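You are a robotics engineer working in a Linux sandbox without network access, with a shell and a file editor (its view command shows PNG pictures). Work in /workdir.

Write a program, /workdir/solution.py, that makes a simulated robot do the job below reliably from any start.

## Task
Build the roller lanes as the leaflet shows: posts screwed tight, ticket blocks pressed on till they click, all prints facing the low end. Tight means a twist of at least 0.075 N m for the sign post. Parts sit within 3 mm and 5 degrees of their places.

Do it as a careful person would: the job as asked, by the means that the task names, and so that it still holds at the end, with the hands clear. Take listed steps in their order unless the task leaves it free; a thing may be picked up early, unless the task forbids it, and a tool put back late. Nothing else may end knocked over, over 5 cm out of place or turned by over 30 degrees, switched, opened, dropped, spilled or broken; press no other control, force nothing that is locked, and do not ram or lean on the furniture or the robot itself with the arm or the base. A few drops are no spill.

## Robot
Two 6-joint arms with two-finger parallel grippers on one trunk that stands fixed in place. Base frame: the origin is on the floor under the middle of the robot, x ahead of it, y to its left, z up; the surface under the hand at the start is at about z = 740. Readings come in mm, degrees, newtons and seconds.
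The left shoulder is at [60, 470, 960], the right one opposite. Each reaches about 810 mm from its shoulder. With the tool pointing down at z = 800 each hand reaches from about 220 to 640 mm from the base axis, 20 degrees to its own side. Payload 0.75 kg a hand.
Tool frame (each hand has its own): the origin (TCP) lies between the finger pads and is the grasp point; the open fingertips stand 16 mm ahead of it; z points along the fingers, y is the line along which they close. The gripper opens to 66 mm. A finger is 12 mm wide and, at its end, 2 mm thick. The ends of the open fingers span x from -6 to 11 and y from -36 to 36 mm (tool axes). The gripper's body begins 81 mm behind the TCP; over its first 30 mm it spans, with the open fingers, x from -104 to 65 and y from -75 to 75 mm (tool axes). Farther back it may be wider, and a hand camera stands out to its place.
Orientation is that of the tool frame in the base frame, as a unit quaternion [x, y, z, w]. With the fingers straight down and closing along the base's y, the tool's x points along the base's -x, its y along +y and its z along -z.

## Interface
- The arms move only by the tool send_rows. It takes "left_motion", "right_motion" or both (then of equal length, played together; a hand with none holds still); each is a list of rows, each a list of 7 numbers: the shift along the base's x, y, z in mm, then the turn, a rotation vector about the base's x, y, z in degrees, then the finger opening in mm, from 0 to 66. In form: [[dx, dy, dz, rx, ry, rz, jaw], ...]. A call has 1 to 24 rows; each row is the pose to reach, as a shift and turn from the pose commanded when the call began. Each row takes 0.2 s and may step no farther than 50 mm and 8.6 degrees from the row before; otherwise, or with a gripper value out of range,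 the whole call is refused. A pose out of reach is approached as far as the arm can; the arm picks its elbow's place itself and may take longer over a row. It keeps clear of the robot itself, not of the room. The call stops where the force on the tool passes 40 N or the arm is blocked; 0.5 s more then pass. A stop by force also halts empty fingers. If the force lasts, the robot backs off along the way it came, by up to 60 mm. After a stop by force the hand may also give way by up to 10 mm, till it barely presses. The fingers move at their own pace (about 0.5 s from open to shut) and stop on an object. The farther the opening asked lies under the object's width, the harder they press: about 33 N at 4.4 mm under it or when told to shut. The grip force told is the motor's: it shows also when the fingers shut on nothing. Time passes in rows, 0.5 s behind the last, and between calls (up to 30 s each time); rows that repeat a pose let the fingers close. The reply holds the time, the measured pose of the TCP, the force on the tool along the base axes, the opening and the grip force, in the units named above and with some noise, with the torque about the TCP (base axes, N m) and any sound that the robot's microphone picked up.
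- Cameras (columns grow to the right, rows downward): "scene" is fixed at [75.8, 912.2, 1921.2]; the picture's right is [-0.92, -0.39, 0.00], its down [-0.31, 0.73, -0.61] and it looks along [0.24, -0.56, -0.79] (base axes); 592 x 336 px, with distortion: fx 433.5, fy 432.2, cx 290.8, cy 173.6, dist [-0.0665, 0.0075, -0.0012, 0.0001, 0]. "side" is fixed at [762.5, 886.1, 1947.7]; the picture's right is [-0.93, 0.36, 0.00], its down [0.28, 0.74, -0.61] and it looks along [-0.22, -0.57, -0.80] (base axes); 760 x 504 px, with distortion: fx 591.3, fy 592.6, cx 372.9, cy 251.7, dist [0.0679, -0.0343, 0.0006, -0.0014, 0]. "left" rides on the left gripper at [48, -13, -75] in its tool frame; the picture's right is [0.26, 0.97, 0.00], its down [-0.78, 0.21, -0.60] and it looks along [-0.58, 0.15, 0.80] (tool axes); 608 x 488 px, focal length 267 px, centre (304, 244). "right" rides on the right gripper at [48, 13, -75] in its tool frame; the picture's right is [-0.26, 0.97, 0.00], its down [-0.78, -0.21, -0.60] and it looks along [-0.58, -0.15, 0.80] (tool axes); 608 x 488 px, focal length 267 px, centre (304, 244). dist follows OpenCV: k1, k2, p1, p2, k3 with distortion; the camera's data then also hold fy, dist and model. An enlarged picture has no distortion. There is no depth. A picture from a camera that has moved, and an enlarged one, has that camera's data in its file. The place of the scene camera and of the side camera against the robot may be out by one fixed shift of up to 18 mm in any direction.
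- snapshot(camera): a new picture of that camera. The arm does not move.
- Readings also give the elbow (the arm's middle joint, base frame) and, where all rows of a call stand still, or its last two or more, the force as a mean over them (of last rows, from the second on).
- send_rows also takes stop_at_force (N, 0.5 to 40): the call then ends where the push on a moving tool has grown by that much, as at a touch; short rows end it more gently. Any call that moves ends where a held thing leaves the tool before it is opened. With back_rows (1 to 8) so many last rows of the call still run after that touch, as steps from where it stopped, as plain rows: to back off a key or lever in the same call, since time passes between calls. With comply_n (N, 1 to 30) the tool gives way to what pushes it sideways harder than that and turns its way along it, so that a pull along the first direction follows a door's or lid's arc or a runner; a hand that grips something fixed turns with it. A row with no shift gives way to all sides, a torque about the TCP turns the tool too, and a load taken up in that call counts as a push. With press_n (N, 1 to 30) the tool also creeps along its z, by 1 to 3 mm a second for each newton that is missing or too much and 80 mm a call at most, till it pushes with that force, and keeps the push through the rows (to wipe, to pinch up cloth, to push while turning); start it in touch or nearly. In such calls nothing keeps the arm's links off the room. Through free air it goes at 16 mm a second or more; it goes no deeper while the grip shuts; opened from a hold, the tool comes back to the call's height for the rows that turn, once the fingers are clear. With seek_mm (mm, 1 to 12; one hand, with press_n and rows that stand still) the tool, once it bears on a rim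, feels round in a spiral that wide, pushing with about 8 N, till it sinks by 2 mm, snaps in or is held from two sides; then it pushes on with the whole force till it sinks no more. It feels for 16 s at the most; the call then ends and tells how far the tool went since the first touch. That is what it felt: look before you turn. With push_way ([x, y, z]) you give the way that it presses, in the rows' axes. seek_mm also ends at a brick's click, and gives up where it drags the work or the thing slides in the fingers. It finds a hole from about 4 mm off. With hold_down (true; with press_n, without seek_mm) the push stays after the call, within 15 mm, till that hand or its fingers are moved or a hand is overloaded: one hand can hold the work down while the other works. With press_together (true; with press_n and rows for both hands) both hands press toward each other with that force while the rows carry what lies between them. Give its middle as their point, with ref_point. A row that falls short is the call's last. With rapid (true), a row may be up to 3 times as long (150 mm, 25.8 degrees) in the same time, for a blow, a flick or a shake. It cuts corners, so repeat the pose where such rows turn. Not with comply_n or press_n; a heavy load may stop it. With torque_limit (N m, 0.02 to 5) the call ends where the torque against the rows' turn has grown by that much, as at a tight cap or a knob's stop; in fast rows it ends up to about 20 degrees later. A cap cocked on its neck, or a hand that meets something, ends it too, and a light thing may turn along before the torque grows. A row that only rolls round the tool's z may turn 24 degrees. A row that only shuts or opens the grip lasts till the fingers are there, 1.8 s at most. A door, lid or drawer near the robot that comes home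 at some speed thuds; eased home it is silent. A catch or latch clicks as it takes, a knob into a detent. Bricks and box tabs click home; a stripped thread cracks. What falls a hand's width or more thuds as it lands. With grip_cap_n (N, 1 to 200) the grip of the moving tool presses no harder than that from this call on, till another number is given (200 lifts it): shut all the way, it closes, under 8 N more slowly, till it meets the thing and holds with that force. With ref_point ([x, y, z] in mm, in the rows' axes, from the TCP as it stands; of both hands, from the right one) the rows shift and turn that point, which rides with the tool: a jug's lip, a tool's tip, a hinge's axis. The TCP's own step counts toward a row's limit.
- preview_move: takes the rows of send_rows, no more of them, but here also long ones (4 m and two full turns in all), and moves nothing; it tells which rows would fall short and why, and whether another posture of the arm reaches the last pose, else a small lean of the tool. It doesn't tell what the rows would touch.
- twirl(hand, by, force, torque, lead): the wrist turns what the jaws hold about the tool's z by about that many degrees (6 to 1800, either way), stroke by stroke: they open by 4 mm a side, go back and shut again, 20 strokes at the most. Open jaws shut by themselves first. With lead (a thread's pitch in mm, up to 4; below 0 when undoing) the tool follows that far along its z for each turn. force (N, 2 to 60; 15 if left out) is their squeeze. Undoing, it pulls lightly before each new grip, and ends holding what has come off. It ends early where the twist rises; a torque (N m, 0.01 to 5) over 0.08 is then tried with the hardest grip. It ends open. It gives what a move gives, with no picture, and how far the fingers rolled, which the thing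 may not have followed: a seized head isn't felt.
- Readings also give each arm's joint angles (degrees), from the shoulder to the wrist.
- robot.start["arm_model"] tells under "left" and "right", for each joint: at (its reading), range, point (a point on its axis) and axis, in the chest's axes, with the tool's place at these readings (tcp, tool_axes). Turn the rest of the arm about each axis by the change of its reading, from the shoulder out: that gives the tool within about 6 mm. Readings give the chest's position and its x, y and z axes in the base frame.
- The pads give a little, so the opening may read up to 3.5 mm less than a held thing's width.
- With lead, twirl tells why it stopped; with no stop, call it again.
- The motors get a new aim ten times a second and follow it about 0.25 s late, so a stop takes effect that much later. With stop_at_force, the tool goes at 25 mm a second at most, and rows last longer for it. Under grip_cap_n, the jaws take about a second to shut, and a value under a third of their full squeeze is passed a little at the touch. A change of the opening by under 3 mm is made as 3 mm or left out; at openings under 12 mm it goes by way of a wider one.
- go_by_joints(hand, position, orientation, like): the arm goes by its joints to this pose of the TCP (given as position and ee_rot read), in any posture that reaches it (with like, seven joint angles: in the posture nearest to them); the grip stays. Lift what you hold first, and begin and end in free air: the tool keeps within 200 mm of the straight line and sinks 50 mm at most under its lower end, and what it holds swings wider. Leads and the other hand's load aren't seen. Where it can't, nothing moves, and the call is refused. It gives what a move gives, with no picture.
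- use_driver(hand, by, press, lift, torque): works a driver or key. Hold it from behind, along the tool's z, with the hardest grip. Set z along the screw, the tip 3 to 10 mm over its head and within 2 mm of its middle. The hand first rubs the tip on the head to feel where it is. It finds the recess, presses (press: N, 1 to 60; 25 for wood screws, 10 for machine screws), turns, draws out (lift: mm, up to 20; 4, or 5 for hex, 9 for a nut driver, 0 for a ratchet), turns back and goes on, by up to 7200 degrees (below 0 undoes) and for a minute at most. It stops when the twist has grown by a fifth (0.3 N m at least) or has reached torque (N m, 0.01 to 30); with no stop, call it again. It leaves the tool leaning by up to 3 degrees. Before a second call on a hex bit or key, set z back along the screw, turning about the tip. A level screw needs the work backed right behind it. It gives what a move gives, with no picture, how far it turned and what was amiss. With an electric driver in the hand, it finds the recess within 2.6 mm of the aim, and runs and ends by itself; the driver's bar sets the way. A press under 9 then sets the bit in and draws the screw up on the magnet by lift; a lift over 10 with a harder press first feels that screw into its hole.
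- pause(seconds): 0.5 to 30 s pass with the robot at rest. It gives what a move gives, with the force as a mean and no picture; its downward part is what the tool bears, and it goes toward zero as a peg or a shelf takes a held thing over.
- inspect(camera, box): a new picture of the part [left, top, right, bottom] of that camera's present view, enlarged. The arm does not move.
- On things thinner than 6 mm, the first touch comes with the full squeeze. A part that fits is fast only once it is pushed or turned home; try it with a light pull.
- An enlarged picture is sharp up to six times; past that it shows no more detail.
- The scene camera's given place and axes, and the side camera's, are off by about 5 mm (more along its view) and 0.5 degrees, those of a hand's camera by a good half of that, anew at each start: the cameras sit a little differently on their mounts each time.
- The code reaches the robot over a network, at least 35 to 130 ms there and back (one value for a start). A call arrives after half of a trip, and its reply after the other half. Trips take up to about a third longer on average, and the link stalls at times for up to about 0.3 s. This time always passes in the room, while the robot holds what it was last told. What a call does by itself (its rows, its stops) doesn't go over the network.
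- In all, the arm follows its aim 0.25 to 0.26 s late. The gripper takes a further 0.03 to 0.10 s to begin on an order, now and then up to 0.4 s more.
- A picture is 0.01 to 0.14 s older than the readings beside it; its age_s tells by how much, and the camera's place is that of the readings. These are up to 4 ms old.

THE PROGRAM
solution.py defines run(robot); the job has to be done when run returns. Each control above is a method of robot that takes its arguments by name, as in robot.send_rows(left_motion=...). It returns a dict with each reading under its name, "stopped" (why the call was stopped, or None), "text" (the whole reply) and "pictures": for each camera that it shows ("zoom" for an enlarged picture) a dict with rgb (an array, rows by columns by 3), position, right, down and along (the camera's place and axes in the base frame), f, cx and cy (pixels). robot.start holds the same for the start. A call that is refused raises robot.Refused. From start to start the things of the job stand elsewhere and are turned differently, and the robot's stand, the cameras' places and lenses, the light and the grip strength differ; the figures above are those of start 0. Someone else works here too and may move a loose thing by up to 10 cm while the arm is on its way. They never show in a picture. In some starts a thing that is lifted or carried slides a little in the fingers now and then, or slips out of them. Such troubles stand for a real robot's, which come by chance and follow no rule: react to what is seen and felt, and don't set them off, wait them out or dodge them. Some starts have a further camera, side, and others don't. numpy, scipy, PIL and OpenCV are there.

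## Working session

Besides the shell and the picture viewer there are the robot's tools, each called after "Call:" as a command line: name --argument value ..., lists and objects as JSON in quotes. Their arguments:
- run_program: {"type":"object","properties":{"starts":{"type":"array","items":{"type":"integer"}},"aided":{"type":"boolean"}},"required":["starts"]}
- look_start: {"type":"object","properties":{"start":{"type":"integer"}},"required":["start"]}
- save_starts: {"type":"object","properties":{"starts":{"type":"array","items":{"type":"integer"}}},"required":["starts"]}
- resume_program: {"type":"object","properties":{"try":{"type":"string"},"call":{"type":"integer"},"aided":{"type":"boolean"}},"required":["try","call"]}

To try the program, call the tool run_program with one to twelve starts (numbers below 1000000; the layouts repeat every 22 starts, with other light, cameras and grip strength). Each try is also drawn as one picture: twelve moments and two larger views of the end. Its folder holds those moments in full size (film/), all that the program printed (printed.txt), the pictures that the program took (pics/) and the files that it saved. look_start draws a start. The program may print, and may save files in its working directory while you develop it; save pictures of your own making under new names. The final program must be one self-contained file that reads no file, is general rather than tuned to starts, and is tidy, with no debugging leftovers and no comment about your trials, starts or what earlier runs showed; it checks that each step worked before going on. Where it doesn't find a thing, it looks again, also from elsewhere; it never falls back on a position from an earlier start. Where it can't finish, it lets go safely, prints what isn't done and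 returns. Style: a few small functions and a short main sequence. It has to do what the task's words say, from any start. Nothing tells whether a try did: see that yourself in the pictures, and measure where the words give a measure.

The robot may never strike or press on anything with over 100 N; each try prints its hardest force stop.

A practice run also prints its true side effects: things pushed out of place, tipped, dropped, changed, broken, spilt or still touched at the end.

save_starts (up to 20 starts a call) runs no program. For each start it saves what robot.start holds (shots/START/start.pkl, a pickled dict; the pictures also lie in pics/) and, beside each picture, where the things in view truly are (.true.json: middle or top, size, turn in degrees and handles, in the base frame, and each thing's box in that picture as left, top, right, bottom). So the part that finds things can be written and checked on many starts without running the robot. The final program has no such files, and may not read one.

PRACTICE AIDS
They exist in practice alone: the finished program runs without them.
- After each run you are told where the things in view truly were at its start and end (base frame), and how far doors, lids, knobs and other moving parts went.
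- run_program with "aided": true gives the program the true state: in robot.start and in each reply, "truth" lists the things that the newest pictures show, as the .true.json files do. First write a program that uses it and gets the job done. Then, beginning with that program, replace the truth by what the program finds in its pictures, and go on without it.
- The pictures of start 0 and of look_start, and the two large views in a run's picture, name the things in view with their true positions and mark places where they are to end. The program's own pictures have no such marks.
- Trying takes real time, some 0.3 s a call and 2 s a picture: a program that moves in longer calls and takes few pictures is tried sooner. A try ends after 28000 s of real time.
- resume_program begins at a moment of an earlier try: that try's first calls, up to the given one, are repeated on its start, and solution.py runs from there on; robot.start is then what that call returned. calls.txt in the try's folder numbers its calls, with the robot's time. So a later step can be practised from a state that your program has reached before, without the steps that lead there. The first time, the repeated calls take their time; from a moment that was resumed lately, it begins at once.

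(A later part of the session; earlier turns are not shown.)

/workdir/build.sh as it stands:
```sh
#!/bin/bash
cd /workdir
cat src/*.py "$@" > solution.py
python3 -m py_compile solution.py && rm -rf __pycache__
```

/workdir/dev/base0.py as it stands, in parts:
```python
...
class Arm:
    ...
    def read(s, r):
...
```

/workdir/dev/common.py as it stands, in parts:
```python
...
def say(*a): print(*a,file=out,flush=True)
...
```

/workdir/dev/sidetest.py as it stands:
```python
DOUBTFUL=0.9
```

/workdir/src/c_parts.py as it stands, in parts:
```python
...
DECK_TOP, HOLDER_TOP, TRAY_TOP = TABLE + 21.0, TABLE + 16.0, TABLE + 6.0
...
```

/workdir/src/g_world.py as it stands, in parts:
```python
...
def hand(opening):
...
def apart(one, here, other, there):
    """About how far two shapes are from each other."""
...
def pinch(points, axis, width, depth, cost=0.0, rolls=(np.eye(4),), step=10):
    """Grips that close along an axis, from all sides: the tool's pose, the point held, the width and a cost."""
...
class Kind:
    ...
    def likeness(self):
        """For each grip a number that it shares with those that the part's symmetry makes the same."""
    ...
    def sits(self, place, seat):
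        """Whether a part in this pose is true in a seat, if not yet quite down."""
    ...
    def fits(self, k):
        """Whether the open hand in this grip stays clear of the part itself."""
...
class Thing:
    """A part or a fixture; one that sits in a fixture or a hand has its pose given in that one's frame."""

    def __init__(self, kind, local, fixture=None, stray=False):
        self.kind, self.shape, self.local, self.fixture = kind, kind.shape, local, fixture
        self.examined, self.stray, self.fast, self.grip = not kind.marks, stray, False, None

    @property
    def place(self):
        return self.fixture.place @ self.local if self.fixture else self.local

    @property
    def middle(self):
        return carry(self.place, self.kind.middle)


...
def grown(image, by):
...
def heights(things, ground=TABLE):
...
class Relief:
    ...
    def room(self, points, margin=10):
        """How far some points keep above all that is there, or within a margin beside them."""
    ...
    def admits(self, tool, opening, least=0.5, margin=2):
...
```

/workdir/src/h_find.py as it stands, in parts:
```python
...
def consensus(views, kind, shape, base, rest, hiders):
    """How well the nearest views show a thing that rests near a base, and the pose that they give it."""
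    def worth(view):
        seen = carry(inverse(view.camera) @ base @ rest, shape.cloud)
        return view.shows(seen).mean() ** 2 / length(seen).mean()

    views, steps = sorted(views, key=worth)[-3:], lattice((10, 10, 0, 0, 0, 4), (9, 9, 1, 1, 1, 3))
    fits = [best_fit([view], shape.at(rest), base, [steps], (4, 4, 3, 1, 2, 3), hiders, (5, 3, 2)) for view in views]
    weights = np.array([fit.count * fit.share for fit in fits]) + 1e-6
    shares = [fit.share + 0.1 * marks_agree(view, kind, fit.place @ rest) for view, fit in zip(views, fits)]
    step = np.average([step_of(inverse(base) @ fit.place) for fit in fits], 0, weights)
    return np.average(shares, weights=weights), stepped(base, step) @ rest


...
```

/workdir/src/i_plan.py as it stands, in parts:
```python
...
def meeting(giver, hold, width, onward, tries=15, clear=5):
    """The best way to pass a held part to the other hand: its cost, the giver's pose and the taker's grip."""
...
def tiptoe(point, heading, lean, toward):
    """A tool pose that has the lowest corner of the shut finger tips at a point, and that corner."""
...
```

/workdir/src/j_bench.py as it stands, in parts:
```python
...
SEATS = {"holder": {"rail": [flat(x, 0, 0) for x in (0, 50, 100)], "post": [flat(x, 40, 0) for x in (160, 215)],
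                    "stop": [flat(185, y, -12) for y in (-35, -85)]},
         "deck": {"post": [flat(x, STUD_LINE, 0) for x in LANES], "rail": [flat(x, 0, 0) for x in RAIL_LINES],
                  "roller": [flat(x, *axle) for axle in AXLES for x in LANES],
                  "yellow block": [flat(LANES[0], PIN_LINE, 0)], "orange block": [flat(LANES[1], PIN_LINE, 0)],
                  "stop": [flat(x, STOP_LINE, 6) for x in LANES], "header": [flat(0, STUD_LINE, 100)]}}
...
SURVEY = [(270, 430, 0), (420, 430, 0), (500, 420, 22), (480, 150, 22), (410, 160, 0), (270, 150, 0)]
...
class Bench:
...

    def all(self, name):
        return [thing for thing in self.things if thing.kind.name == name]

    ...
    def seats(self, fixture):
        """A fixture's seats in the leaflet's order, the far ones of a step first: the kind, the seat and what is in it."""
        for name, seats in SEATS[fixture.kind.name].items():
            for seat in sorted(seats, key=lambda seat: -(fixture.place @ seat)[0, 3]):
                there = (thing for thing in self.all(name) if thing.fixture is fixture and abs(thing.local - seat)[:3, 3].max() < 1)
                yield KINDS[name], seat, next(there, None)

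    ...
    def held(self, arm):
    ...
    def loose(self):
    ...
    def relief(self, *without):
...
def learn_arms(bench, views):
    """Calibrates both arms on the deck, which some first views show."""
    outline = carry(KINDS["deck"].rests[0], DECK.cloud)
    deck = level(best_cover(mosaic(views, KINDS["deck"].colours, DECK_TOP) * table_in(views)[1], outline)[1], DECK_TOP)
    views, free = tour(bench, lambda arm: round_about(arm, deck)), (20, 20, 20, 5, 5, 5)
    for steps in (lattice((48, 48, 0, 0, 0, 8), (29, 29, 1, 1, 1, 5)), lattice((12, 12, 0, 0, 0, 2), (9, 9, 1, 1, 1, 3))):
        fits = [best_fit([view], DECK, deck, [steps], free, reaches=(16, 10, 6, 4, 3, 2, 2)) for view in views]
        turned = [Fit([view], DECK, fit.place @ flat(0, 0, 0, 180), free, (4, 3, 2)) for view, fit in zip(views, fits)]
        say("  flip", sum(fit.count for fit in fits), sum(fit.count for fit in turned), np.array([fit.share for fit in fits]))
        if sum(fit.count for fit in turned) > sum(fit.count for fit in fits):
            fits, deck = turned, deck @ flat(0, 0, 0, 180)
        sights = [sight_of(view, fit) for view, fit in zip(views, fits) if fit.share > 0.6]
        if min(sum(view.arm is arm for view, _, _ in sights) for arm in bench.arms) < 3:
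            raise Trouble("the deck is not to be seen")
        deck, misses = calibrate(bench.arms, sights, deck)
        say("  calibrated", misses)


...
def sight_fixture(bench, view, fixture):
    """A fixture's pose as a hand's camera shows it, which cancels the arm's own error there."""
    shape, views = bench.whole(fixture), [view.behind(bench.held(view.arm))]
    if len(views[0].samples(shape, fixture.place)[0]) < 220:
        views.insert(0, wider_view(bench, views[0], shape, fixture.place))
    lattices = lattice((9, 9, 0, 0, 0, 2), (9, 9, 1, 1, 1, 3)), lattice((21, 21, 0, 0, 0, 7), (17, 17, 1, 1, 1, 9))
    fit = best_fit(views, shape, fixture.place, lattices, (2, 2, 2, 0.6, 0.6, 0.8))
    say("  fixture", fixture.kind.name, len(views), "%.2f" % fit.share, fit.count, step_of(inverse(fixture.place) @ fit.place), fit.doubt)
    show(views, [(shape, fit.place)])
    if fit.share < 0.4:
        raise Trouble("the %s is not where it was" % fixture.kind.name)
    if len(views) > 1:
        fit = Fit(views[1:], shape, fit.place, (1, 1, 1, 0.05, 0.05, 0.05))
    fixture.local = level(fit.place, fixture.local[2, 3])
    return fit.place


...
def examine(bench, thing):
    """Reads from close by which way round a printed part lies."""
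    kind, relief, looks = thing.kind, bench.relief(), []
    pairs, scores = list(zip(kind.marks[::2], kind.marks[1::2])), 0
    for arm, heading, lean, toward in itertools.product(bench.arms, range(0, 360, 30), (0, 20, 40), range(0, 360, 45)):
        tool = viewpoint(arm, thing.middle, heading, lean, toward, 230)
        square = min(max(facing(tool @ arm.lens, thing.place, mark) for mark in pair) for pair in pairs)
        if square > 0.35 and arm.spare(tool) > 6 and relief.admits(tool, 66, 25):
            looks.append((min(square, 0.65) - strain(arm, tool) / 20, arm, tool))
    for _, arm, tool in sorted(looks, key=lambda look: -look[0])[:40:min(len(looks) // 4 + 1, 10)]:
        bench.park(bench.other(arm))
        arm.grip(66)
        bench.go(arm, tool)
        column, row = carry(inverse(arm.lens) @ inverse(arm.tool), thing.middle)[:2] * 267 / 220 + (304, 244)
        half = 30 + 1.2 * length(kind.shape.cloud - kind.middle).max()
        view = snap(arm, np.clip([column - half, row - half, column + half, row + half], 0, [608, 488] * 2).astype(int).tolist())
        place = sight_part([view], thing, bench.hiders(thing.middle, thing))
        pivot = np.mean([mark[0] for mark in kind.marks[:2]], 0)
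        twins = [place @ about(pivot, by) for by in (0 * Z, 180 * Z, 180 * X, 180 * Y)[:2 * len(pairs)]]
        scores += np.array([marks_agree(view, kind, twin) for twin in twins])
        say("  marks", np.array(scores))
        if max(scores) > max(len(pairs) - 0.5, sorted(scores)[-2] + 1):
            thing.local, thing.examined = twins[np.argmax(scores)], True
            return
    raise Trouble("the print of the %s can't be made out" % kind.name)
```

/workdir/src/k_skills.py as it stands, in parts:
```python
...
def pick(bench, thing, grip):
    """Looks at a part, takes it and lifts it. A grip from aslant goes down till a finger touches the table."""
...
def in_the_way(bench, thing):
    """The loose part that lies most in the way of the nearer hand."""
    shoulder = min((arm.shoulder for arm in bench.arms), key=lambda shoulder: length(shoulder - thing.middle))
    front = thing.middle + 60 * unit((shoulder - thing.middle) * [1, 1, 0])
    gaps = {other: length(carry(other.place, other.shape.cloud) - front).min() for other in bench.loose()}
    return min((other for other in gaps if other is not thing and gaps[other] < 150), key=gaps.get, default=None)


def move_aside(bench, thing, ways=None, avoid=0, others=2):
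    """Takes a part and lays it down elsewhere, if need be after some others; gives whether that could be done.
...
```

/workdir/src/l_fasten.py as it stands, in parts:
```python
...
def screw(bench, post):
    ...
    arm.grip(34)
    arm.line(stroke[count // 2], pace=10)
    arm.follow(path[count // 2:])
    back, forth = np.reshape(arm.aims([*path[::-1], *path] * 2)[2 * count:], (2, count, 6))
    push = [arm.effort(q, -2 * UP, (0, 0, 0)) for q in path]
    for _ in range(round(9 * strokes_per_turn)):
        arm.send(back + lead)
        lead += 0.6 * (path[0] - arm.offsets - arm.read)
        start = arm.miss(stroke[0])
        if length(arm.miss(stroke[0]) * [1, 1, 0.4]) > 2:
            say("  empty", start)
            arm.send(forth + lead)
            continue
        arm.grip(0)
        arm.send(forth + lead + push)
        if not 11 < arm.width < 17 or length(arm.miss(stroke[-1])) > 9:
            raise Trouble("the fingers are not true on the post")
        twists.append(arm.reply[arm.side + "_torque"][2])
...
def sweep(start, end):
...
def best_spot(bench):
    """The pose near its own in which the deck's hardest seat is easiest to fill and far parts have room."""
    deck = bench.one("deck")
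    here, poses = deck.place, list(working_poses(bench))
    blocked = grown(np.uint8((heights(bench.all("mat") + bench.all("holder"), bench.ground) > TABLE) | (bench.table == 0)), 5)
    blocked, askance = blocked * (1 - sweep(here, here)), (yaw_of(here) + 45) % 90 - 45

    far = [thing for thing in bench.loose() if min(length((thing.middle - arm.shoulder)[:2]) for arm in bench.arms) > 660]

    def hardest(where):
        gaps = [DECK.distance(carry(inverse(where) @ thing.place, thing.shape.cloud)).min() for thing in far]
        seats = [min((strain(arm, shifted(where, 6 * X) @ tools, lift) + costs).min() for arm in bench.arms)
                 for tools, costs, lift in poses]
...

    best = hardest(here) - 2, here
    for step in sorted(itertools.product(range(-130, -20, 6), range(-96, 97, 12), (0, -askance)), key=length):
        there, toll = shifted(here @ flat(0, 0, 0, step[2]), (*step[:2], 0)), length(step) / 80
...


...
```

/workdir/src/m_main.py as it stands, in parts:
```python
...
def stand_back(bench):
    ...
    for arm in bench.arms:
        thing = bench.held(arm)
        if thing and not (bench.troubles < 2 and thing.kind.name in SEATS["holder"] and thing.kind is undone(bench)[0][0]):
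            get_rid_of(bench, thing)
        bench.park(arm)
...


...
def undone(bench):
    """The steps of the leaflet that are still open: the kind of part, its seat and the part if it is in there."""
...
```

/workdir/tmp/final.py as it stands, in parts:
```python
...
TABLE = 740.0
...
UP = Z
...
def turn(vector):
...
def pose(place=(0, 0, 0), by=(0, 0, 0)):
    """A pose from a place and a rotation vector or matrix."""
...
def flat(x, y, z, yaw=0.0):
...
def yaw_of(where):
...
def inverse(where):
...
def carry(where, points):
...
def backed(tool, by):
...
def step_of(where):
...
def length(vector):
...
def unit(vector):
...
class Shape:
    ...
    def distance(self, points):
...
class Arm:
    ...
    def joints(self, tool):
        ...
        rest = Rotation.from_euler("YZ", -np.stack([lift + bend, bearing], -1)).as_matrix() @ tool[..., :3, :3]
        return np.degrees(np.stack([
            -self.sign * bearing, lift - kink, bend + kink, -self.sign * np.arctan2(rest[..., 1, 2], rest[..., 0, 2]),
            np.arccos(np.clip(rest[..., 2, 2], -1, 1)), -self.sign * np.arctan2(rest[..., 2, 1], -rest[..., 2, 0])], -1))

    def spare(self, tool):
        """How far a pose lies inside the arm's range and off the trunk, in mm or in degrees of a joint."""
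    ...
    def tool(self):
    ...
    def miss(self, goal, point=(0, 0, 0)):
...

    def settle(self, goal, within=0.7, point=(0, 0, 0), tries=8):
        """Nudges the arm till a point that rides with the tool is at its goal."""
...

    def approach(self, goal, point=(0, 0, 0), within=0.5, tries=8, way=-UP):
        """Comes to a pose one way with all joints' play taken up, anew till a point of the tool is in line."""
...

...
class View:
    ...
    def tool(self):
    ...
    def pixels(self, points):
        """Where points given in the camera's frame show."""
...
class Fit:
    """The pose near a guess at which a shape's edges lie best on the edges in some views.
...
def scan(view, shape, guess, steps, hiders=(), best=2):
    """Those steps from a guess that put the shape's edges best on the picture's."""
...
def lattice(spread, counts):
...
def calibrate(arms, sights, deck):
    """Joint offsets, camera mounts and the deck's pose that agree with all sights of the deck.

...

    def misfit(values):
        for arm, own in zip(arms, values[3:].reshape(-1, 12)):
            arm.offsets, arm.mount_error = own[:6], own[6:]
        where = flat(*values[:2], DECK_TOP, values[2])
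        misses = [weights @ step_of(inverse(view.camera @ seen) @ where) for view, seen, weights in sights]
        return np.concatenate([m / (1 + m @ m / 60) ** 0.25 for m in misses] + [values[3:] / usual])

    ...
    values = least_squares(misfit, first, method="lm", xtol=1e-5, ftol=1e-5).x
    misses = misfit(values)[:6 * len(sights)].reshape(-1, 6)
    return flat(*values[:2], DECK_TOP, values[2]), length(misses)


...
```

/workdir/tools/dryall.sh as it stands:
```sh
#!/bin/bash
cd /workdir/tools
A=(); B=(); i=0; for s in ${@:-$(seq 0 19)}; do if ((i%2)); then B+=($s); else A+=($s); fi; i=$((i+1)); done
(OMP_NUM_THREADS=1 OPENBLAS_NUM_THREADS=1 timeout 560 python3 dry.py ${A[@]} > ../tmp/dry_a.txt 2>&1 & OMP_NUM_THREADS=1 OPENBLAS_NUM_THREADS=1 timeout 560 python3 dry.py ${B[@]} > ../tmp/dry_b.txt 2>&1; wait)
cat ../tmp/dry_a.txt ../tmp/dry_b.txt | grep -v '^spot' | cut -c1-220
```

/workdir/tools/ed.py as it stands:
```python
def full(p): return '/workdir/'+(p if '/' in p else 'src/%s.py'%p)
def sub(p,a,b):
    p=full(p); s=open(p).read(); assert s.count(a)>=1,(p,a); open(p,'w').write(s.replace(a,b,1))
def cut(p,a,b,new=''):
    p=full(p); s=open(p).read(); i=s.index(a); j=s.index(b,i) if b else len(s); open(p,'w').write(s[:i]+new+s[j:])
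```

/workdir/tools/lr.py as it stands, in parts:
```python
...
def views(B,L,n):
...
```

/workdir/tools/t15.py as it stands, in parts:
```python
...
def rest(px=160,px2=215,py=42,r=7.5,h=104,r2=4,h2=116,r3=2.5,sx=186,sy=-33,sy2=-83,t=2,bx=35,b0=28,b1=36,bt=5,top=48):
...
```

```bash
cd /workdir/tools && python3 strip.py && awk 'length>120 {print FILENAME": "$0}' ../src/*.py | grep -v ' say(\| show(\| state(' | sed 's/^..\/src\///' | cut -c1-175
```

```text
2120 lines; 34 over 120; ['show', 'show', 'show', 'show', 'show', 'show', 'show', 'show', 'show']
unused ['settle']
  unused in learn_arms {'misses'}
  unused in screw {'start'}
d_arm.py:             np.arccos(np.clip(rest[..., 2, 2], -1, 1)), -self.sign * np.arctan2(rest[..., 2, 1], -rest[..., 2, 0])], -1))
g_world.py: PALM_SPANS = [((-30, 30), (-75, 75), (-111, -78)), ((-28, 28), (-58, 58), (-78, -62)), ((-104, -30), (-25, 25), (-135, -81)),
g_world.py:         return ((self.same[:, None] @ self.grips).reshape(len(self.same), -1, 16) @ np.sqrt(np.arange(2, 18))).min(0).round(3)
g_world.py:          + pinch([(-70, -12, 34), (70, -12, 34)], Y, 4, 4, 1.2) + pinch([(x, -11, 25) for x in (-40, 0, 40)], Z, 50, 5, 1)
g_world.py:         return min([above.min(initial=np.inf)] + [shape.distance(carry(inverse(at), points)).min() for shape, at in self.aloft])
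h_find.py:         fits += [Fit(views, shape, start, spread, reaches, hiders) for start in scan(views[0], shape, guess, steps, hiders)]
h_find.py:     """What speaks for a stray part at each pixel over the free cells: its colour, and edges; known parts count little."""
h_find.py:         shown = sum(view.pick(cv2.GaussianBlur(sign, (0, 0), spread / 2), view.pixels(carry(inverse(view.camera), cloud)))
h_find.py:     fits = [Fit(near, centred, guess @ pose(kind.middle), (4, 4, 4, 6, 6, 6), (10, 6, 4, 3), hiders) for guess in guesses]
i_plan.py: NUDGES = np.array(list(itertools.product((0, -15, 15, -30, 30, -45, 45), (0, -8, 8, -20, 20, -32, 32, -44, 44, -54, 54))))
i_plan.py:     """What tool poses cost an arm: leaning, the ends of its range and earlier mishaps count, out of reach is endless."""
i_plan.py:         costs += 2.5 * (length((tools - mishap)[..., :3, 3]) < 90) * (abs(tools - mishap)[..., :3, :3].max((-2, -1)) < 0.3)
i_plan.py:             if (self.relief.admits(tool, opening, least) and self.relief.admits(backed(tool, 20), opening) and kind.fits(k)
i_plan.py:         return self.relief.room(swung[swung[:, 2] > TABLE + 12], 2) > -8 and apart(hand(opening), tool, kind.shape, place) > 1.4
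i_plan.py:             self.known[kind.likeness[k]] = 2 + meeting(self.arm, inverse(kind.grips[k]), kind.widths[k], self.onward, 3, 7)[0]
i_plan.py:             total = np.where((spare > 8) & (gap > 170), costs + 6 / spare.clip(1) + 60 / gap.clip(1), np.inf) + awkward[k]
j_bench.py:         """A fixture's seats in the leaflet's order, the far ones of a step first: the kind, the seat and what is in it."""
j_bench.py:                 there = (thing for thing in self.all(name) if thing.fixture is fixture and abs(thing.local - seat)[:3, 3].max() < 1)
j_bench.py:     return tour(bench, lambda arm: [raised(arm, pointing((x, arm.sign * y, 1090), heading, lean), 0) for x, y, lean in SURVEY])
j_bench.py:     tools = itertools.islice((tool for tool in tools if tool[2, 3] > 930 and tool[0, 3] < 600 and arm.spare(tool) > 8), 10)
j_bench.py:     for steps in (lattice((48, 48, 0, 0, 0, 8), (29, 29, 1, 1, 1, 5)), lattice((12, 12, 0, 0, 0, 2), (9, 9, 1, 1, 1, 3))):
j_bench.py:         bench.things.append(next((home for home in homes if kind.sits(place, home.place)), Thing(kind, place, stray=True)))
j_bench.py:     tools = [shifted(here, step[:3] + 80 * UP) @ pose(by=step[3] * Y) for step in lattice((80, 80, 25, 20), (3, 3, 2, 3))]
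j_bench.py:     fit = best_fit(views, shape, guess, [lattice((10, 10, 0, 0, 0, 8), (11, 11, 1, 1, 1, 5))], spread, hiders, (8, 5, 3, 2, 2))
j_bench.py:         view = snap(arm, np.clip([column - half, row - half, column + half, row + half], 0, [608, 488] * 2).astype(int).tolist())
k_skills.py:     if not thing.fast and (fit.share < 0.45 or (abs(step_of(inverse(seat) @ fit.place)) > (2.5, 2.5, 5, 4.5, 4.5, 4.5)).any()):
k_skills.py:     spots = spots[np.argsort(abs(length((spots - arm.shoulder)[:, :2]) - 400) + length((spots - thing.middle)[:, :2]) / 4)]
k_skills.py:     return bool(other) and move_aside(bench, other, None, avoid, 0) and move_aside(bench, thing, ways, avoid, others - 1)
l_fasten.py:         good = [cost < 3 and relief.admits(tool, 30) for cost, tool in zip(costs, tools)] & (abs(rolls - np.roll(rolls, 1)) < 30)
l_fasten.py:     blocked = grown(np.uint8((heights(bench.all("mat") + bench.all("holder"), bench.ground) > TABLE) | (bench.table == 0)), 5)
l_fasten.py:     far = [thing for thing in bench.loose() if min(length((thing.middle - arm.shoulder)[:2]) for arm in bench.arms) > 660]
l_fasten.py:         tools, width = np.array([tiptoe(carry(deck.place, peg) + turn(toward * UP) @ (-2, 0, 2), toward + flip, lean, toward)[0]
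m_main.py:         if thing and not (bench.troubles < 2 and thing.kind.name in SEATS["holder"] and thing.kind is undone(bench)[0][0]):
m_main.py:     print("Not done:", ", ".join(("fasten " if part else "set ") + kind.name for kind, _, part in steps) or "the last check")
```

```bash
cd /workdir/tools && python3 - <<'E'
from ed import *
sub('d_arm','''        return np.degrees(np.stack([
            -self.sign * bearing, lift - kink, bend + kink, -self.sign * np.arctan2(rest[..., 1, 2], rest[..., 0, 2]),
            np.arccos(np.clip(rest[..., 2, 2], -1, 1)), -self.sign * np.arctan2(rest[..., 2, 1], -rest[..., 2, 0])], -1))
''','''        twist, roll = np.arctan2(rest[..., 1, 2], rest[..., 0, 2]), np.arctan2(rest[..., 2, 1], -rest[..., 2, 0])
        tilt, way = np.arccos(np.clip(rest[..., 2, 2], -1, 1)), -self.sign
        return np.degrees(np.stack([way * bearing, lift - kink, bend + kink, way * twist, tilt, way * roll], -1))
''')
cut('d_arm','    def settle','    def approach')
sub('g_world','''PALM_SPANS = [((-30, 30), (-75, 75), (-111, -78)), ((-28, 28), (-58, 58), (-78, -62)), ((-104, -30), (-25, 25), (-135, -81)),
              ((30, 66), (-32, 32), (-100, -64)), ((-42, 42), (-42, 42), (-235, -111))]''','''PALM_SPANS = [((-30, 30), (-75, 75), (-111, -78)), ((-28, 28), (-58, 58), (-78, -62)),
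              ((-104, -30), (-25, 25), (-135, -81)), ((30, 66), (-32, 32), (-100, -64)),
              ((-42, 42), (-42, 42), (-235, -111))]''')
sub('g_world','''        return ((self.same[:, None] @ self.grips).reshape(len(self.same), -1, 16) @ np.sqrt(np.arange(2, 18))).min(0).round(3)''','''        alike = (self.same[:, None] @ self.grips).reshape(len(self.same), -1, 16)
        return (alike @ np.sqrt(np.arange(2, 18))).min(0).round(3)''')
sub('g_world',''', 4, 4, 1.2) + pinch([(x, -11''',''', 4, 4, 1.2)
         + pinch([(x, -11''')
sub('g_world','''        return min([above.min(initial=np.inf)] + [shape.distance(carry(inverse(at), points)).min() for shape, at in self.aloft])''','''        beside = [shape.distance(carry(inverse(at), points)).min() for shape, at in self.aloft]
        return min([above.min(initial=np.inf), *beside])''')
sub('h_find','''        fits += [Fit(views, shape, start, spread, reaches, hiders) for start in scan(views[0], shape, guess, steps, hiders)]''','''        starts = scan(views[0], shape, guess, steps, hiders)
        fits += [Fit(views, shape, start, spread, reaches, hiders) for start in starts]''')
sub('h_find','What speaks for a stray part at each pixel over the free cells: its colour, and edges; known parts count little.','What speaks for a stray part at each pixel over the free cells: colour and edges that no known part explains.')
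sub('h_find','''        shown = sum(view.pick(cv2.GaussianBlur(sign, (0, 0), spread / 2), view.pixels(carry(inverse(view.camera), cloud)))
                    for view, sign in zip(views, signs))''','''        blurred = [cv2.GaussianBlur(sign, (0, 0), spread / 2) for sign in signs]
        shown = sum(view.pick(sign, view.pixels(carry(inverse(view.camera), cloud)))
                    for view, sign in zip(views, blurred))''')
sub('h_find','''    fits = [Fit(near, centred, guess @ pose(kind.middle), (4, 4, 4, 6, 6, 6), (10, 6, 4, 3), hiders) for guess in guesses]''','''    fits = [Fit(near, centred, guess @ pose(kind.middle), (4, 4, 4, 6, 6, 6), (10, 6, 4, 3), hiders)
            for guess in guesses]''')
sub('i_plan','''NUDGES = np.array(list(itertools.product((0, -15, 15, -30, 30, -45, 45), (0, -8, 8, -20, 20, -32, 32, -44, 44, -54, 54))))''','''NUDGES = np.array(list(itertools.product((0, -15, 15, -30, 30, -45, 45),
                                         (0, -8, 8, -20, 20, -32, 32, -44, 44, -54, 54))))''')
sub('i_plan','What tool poses cost an arm: leaning, the ends of its range and earlier mishaps count, out of reach is endless.','What tool poses cost an arm: leaning, the ends of its range and mishaps count; out of reach is endless.')
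sub('i_plan','''        costs += 2.5 * (length((tools - mishap)[..., :3, 3]) < 90) * (abs(tools - mishap)[..., :3, :3].max((-2, -1)) < 0.3)''','''        off = abs(tools - mishap)[..., :3, :]
        costs += 2.5 * (length(off[..., 3]) < 90) * (off[..., :3].max((-2, -1)) < 0.3)''')
sub('i_plan','''self.relief.admits(backed(tool, 20), opening) and kind.fits(k)
                    and (not n''','''self.relief.admits(backed(tool, 20), opening)
                    and kind.fits(k) and (not n''')
sub('i_plan','''        return self.relief.room(swung[swung[:, 2] > TABLE + 12], 2) > -8 and apart(hand(opening), tool, kind.shape, place) > 1.4''','''        return (self.relief.room(swung[swung[:, 2] > TABLE + 12], 2) > -8
                and apart(hand(opening), tool, kind.shape, place) > 1.4)''')
sub('i_plan','''            self.known[kind.likeness[k]] = 2 + meeting(self.arm, inverse(kind.grips[k]), kind.widths[k], self.onward, 3, 7)[0]''','''            cost, _, _ = meeting(self.arm, inverse(kind.grips[k]), kind.widths[k], self.onward, 3, 7)
            self.known[kind.likeness[k]] = cost + 2''')
sub('i_plan','''            total = np.where((spare > 8) & (gap > 170), costs + 6 / spare.clip(1) + 60 / gap.clip(1), np.inf) + awkward[k]''','''            total = np.where((spare > 8) & (gap > 170), costs + 6 / spare.clip(1) + 60 / gap.clip(1), np.inf)
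            total += awkward[k]''')
sub('j_bench',"A fixture's seats in the leaflet's order, the far ones of a step first: the kind, the seat and what is in it.","A fixture's seats in the leaflet's order, the far ones of a step first: kind, seat and what is in it.")
sub('j_bench','''            for seat in sorted(seats, key=lambda seat: -(fixture.place @ seat)[0, 3]):
                there = (thing for thing in self.all(name) if thing.fixture is fixture and abs(thing.local - seat)[:3, 3].max() < 1)''','''            parts = [thing for thing in self.all(name) if thing.fixture is fixture]
            for seat in sorted(seats, key=lambda seat: -(fixture.place @ seat)[0, 3]):
                there = (part for part in parts if abs(part.local - seat)[:3, 3].max() < 1)''')
sub('j_bench','''heading, lean), 0) for x, y, lean in SURVEY])''','''heading, lean), 0)
                                    for x, y, lean in SURVEY])''')
sub('j_bench','''    tools = itertools.islice((tool for tool in tools if tool[2, 3] > 930 and tool[0, 3] < 600 and arm.spare(tool) > 8), 10)
    return sorted(tools, key''','''    tools = (tool for tool in tools if tool[2, 3] > 930 and tool[0, 3] < 600 and arm.spare(tool) > 8)
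    return sorted(itertools.islice(tools, 10), key''')
sub('j_bench','''    for steps in (lattice((48, 48, 0, 0, 0, 8), (29, 29, 1, 1, 1, 5)), lattice((12, 12, 0, 0, 0, 2), (9, 9, 1, 1, 1, 3))):''','''    for steps in (flat_lattice(48, 29, 8, 5), flat_lattice(12, 9, 2, 3)):''')
sub('j_bench','''lattice((9, 9, 0, 0, 0, 2), (9, 9, 1, 1, 1, 3)), lattice((21, 21, 0, 0, 0, 7), (17, 17, 1, 1, 1, 9))''','''flat_lattice(9, 9, 2, 3), flat_lattice(21, 17, 7, 9)''')
sub('j_bench','''lattice((10, 10, 0, 0, 0, 8), (11, 11, 1, 1, 1, 5))''','''flat_lattice(10, 11, 8, 5)''')
sub('h_find','''lattice((10, 10, 0, 0, 0, 4), (9, 9, 1, 1, 1, 3))''','''flat_lattice(10, 9, 4, 3)''')
s=open(full('e_sight')).read().rstrip('\n'); open(full('e_sight'),'w').write(s+'''


def flat_lattice(shift, shifts, yaw, yaws):
    return lattice((shift, shift, 0, 0, 0, yaw), (shifts, shifts, 1, 1, 1, yaws))
''')
sub('j_bench','''        bench.things.append(next((home for home in homes if kind.sits(place, home.place)), Thing(kind, place, stray=True)))''','''        seated = (home for home in homes if kind.sits(place, home.place))
        bench.things.append(next(seated, Thing(kind, place, stray=True)))''')
sub('j_bench','''pose(by=step[3] * Y) for step in lattice((80''','''pose(by=step[3] * Y)
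             for step in lattice((80''')
sub('j_bench','''        column, row = carry(inverse(arm.lens) @ inverse(arm.tool), thing.middle)[:2] * 267 / 220 + (304, 244)''','''        pixel = carry(inverse(arm.lens) @ inverse(arm.tool), thing.middle)[:2] * 267 / 220 + (304, 244)''')
sub('j_bench','''np.clip([column - half, row - half, column + half, row + half], 0, [608, 488] * 2).astype(int).tolist())''','''np.clip([pixel - half, pixel + half], 0, (608, 488)).astype(int).ravel().tolist())''')
sub('k_skills','''    if not thing.fast and (fit.share < 0.45 or (abs(step_of(inverse(seat) @ fit.place)) > (2.5, 2.5, 5, 4.5, 4.5, 4.5)).any()):''','''    awry = (abs(step_of(inverse(seat) @ fit.place)) > (2.5, 2.5, 5, 4.5, 4.5, 4.5)).any()
    if (awry or fit.share < 0.45) and not thing.fast:''')
sub('k_skills','''    spots = spots[np.argsort(abs(length((spots - arm.shoulder)[:, :2]) - 400) + length((spots - thing.middle)[:, :2]) / 4)]
    return np.reshape([flat(*spot[:2], TABLE, yaw) for spot in spots[:12] for yaw in range(0, 360, 45)], (-1, 4, 4))''','''    costs = abs(length((spots - arm.shoulder)[:, :2]) - 400) + length((spots - thing.middle)[:, :2]) / 4
    places = [flat(*spot[:2], TABLE, yaw) for spot in spots[np.argsort(costs)[:12]] for yaw in range(0, 360, 45)]
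    return np.reshape(places, (-1, 4, 4))''')
sub('k_skills','''    return bool(other) and move_aside(bench, other, None, avoid, 0) and move_aside(bench, thing, ways, avoid, others - 1)''','''    return other and move_aside(bench, other, None, avoid, 0) and move_aside(bench, thing, ways, avoid, others - 1)''')
sub('l_fasten','''        good = [cost < 3 and relief.admits(tool, 30) for cost, tool in zip(costs, tools)] & (abs(rolls - np.roll(rolls, 1)) < 30)''','''        smooth = abs(rolls - np.roll(rolls, 1)) < 30
        good = smooth & [cost < 3 and relief.admits(tool, 30) for cost, tool in zip(costs, tools)]''')
sub('l_fasten','''    blocked = grown(np.uint8((heights(bench.all("mat") + bench.all("holder"), bench.ground) > TABLE) | (bench.table == 0)), 5)
    blocked, askance = blocked * (1 - sweep(here, here)), (yaw_of(here) + 45) % 90 - 45

    far = [thing for thing in bench.loose() if min(length((thing.middle - arm.shoulder)[:2]) for arm in bench.arms) > 660]
''','''    standing = heights(bench.all("mat") + bench.all("holder"), bench.ground) > TABLE
    blocked = grown(np.uint8(standing | (bench.table == 0)), 5) * (1 - sweep(here, here))
    far = [thing for thing in bench.loose() if length((thing.middle - bench.nearer(thing).shoulder)[:2]) > 660]
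''')
sub('l_fasten','''    best = hardest(here) - 2, here
''','''    best, askance = (hardest(here) - 2, here), (yaw_of(here) + 45) % 90 - 45
''')
sub('j_bench','''    def all(self, name):''','''    def nearer(self, thing):
        return min(self.arms, key=lambda arm: length(arm.shoulder - thing.middle))

    def all(self, name):''')
sub('k_skills','''    shoulder = min((arm.shoulder for arm in bench.arms), key=lambda shoulder: length(shoulder - thing.middle))
    front = thing.middle + 60 * unit((shoulder - thing.middle) * [1, 1, 0])''','''    front = thing.middle + 60 * unit((bench.nearer(thing).shoulder - thing.middle) * [1, 1, 0])''')
sub('l_fasten','''        tools, width = np.array([tiptoe(carry(deck.place, peg) + turn(toward * UP) @ (-2, 0, 2), toward + flip, lean, toward)[0]
                                 for toward in range(0, 360, 15) for flip in (0, 180) for lean in (15, 25, 35, 45)]), 8''','''        foot, width = carry(deck.place, peg), 8
        tools = np.array([tiptoe(foot + turn(toward * UP) @ (-2, 0, 2), toward + flip, lean, toward)[0]
                          for toward in range(0, 360, 15) for flip in (0, 180) for lean in (15, 25, 35, 45)])''')
sub('l_fasten','''        start = arm.miss(stroke[0])
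''','''        start = arm.miss(stroke[0]) #dev
''')
sub('m_main','''        thing = bench.held(arm)
        if thing and not (bench.troubles < 2 and thing.kind.name in SEATS["holder"] and thing.kind is undone(bench)[0][0]):''','''        thing = bench.held(arm)
        needed = thing and thing.kind.name in SEATS["holder"] and thing.kind is undone(bench)[0][0]
        if thing and not (needed and bench.troubles < 2):''')
sub('m_main','''    print("Not done:", ", ".join(("fasten " if part else "set ") + kind.name for kind, _, part in steps) or "the last check")''','''    words = [("fasten " if part else "set ") + kind.name for kind, _, part in steps]
    print("Not done:", ", ".join(words) or ("taking the hands away" if bench.all("deck") else "the whole job"))''')
sub('f_calib','''    misses = misfit(values)[:6 * len(sights)].reshape(-1, 6)
    return flat(*values[:2], DECK_TOP, values[2]), length(misses)''','''    say("  calibrated", length(misfit(values)[:6 * len(sights)].reshape(-1, 6)))
    return adopt(values)''')
sub('f_calib','''    def misfit(values):
        for arm, own in zip(arms, values[3:].reshape(-1, 12)):
            arm.offsets, arm.mount_error = own[:6], own[6:]
        where = flat(*values[:2], DECK_TOP, values[2])
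''','''    def adopt(values):
        for arm, own in zip(arms, values[3:].reshape(-1, 12)):
            arm.offsets, arm.mount_error = own[:6], own[6:]
        return flat(*values[:2], DECK_TOP, values[2])

    def misfit(values):
        where = adopt(values)
''')
sub('f_calib',"Joint offsets, camera mounts and the deck's pose that agree with all sights of the deck.","Sets the joint offsets and camera mounts that agree with all sights of the deck, and gives the deck's pose.")
sub('j_bench','''        deck, misses = calibrate(bench.arms, sights, deck)
        say("  calibrated", misses)
''','''        deck = calibrate(bench.arms, sights, deck)
''')
sub('e_sight','''
    @property
    def doubt(self):
        return np.sqrt(np.diag(np.linalg.inv(self.knowledge)))
''','')
for f in('j_bench','k_skills'):
    s=open(full(f)).read().replace(', fit.doubt)',')'); open(full(f),'w').write(s)
sub('tools/strip.py',"r'\\b(?:say|show|state|checkpoint|peek|truth)\\b\\(?'","r'\\b(?:say|show|state|checkpoint|peek)\\(|truth'")
E
python3 strip.py; cd .. && ./build.sh dev/common.py dev/sidetest.py && tools/dryall.sh 0 5 12 17 | cut -c1-200; cat tools/t63.py | head -20
```

```text
2136 lines; 0 over 120; []
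unused []
0 OK 611 3771 102 5  r0.4 r0.4 h9.5n p5.5 p4.5 r5.8 r2.8 r0.8 r1.5 r0.7 r0.9 r2.1 r0.8 r0.6 r0.4 r1.8 y3.8 o4.0 s1.3 s0.6 h5.4 35s
12 OK 669 3863 113 4  y1.9n r1.2 o3.7n r5.4n h6.7n p4.6 p5.6 r0.7 r3.3 r5.6 r1.3 r1.0 r1.1 r0.7 r0.7 r0.5 r1.6 r1.4 y0.5 o3.6 s0.6 s1.9 h6.7n 31s
5 OK 577 3481 95 4  r0.4 p0.5 p0.3 r5.3 r0.9 r0.5 r0.9 r0.7 r0.6 r1.2 r0.5 r1.2 r2.0 r2.2 y7.4 o8.9 s3.8 s1.1 h0.5 28s
17 OK 575 3572 98 6  o5.2 h4.5n p5.6 p4.2 r5.2 r5.4 r1.1 r1.0 r1.1 r0.5 r0.6 r0.6 r0.5 r1.4 r3.8 y8.8 o3.7 s3.3 s0.9 h5.6 34s
"""redo first stock offline"""
from lr import *
import off
run=int(sys.argv[1]); S=[]
off.say=lambda *a:S.append('%s %s'%(a[1][:3],a[2]))
for start in sys.argv[2:]:
    d,B,L=load(run,start); restore(B,(sorted(glob.glob(d+'/ck*.pkl')) or sorted(glob.glob(d+'/tr*.pkl')))[0]); V=views(B,L,1)[2:14]; B.things=[]; B.lost={}; S.clear()
    for a in B.arms: balance(a,V)
    try: take_stock(B,V)
    except Trouble as e: print(e)
    print(start,len(B.things),B.arms[0].wood,*S,flush=True)
```

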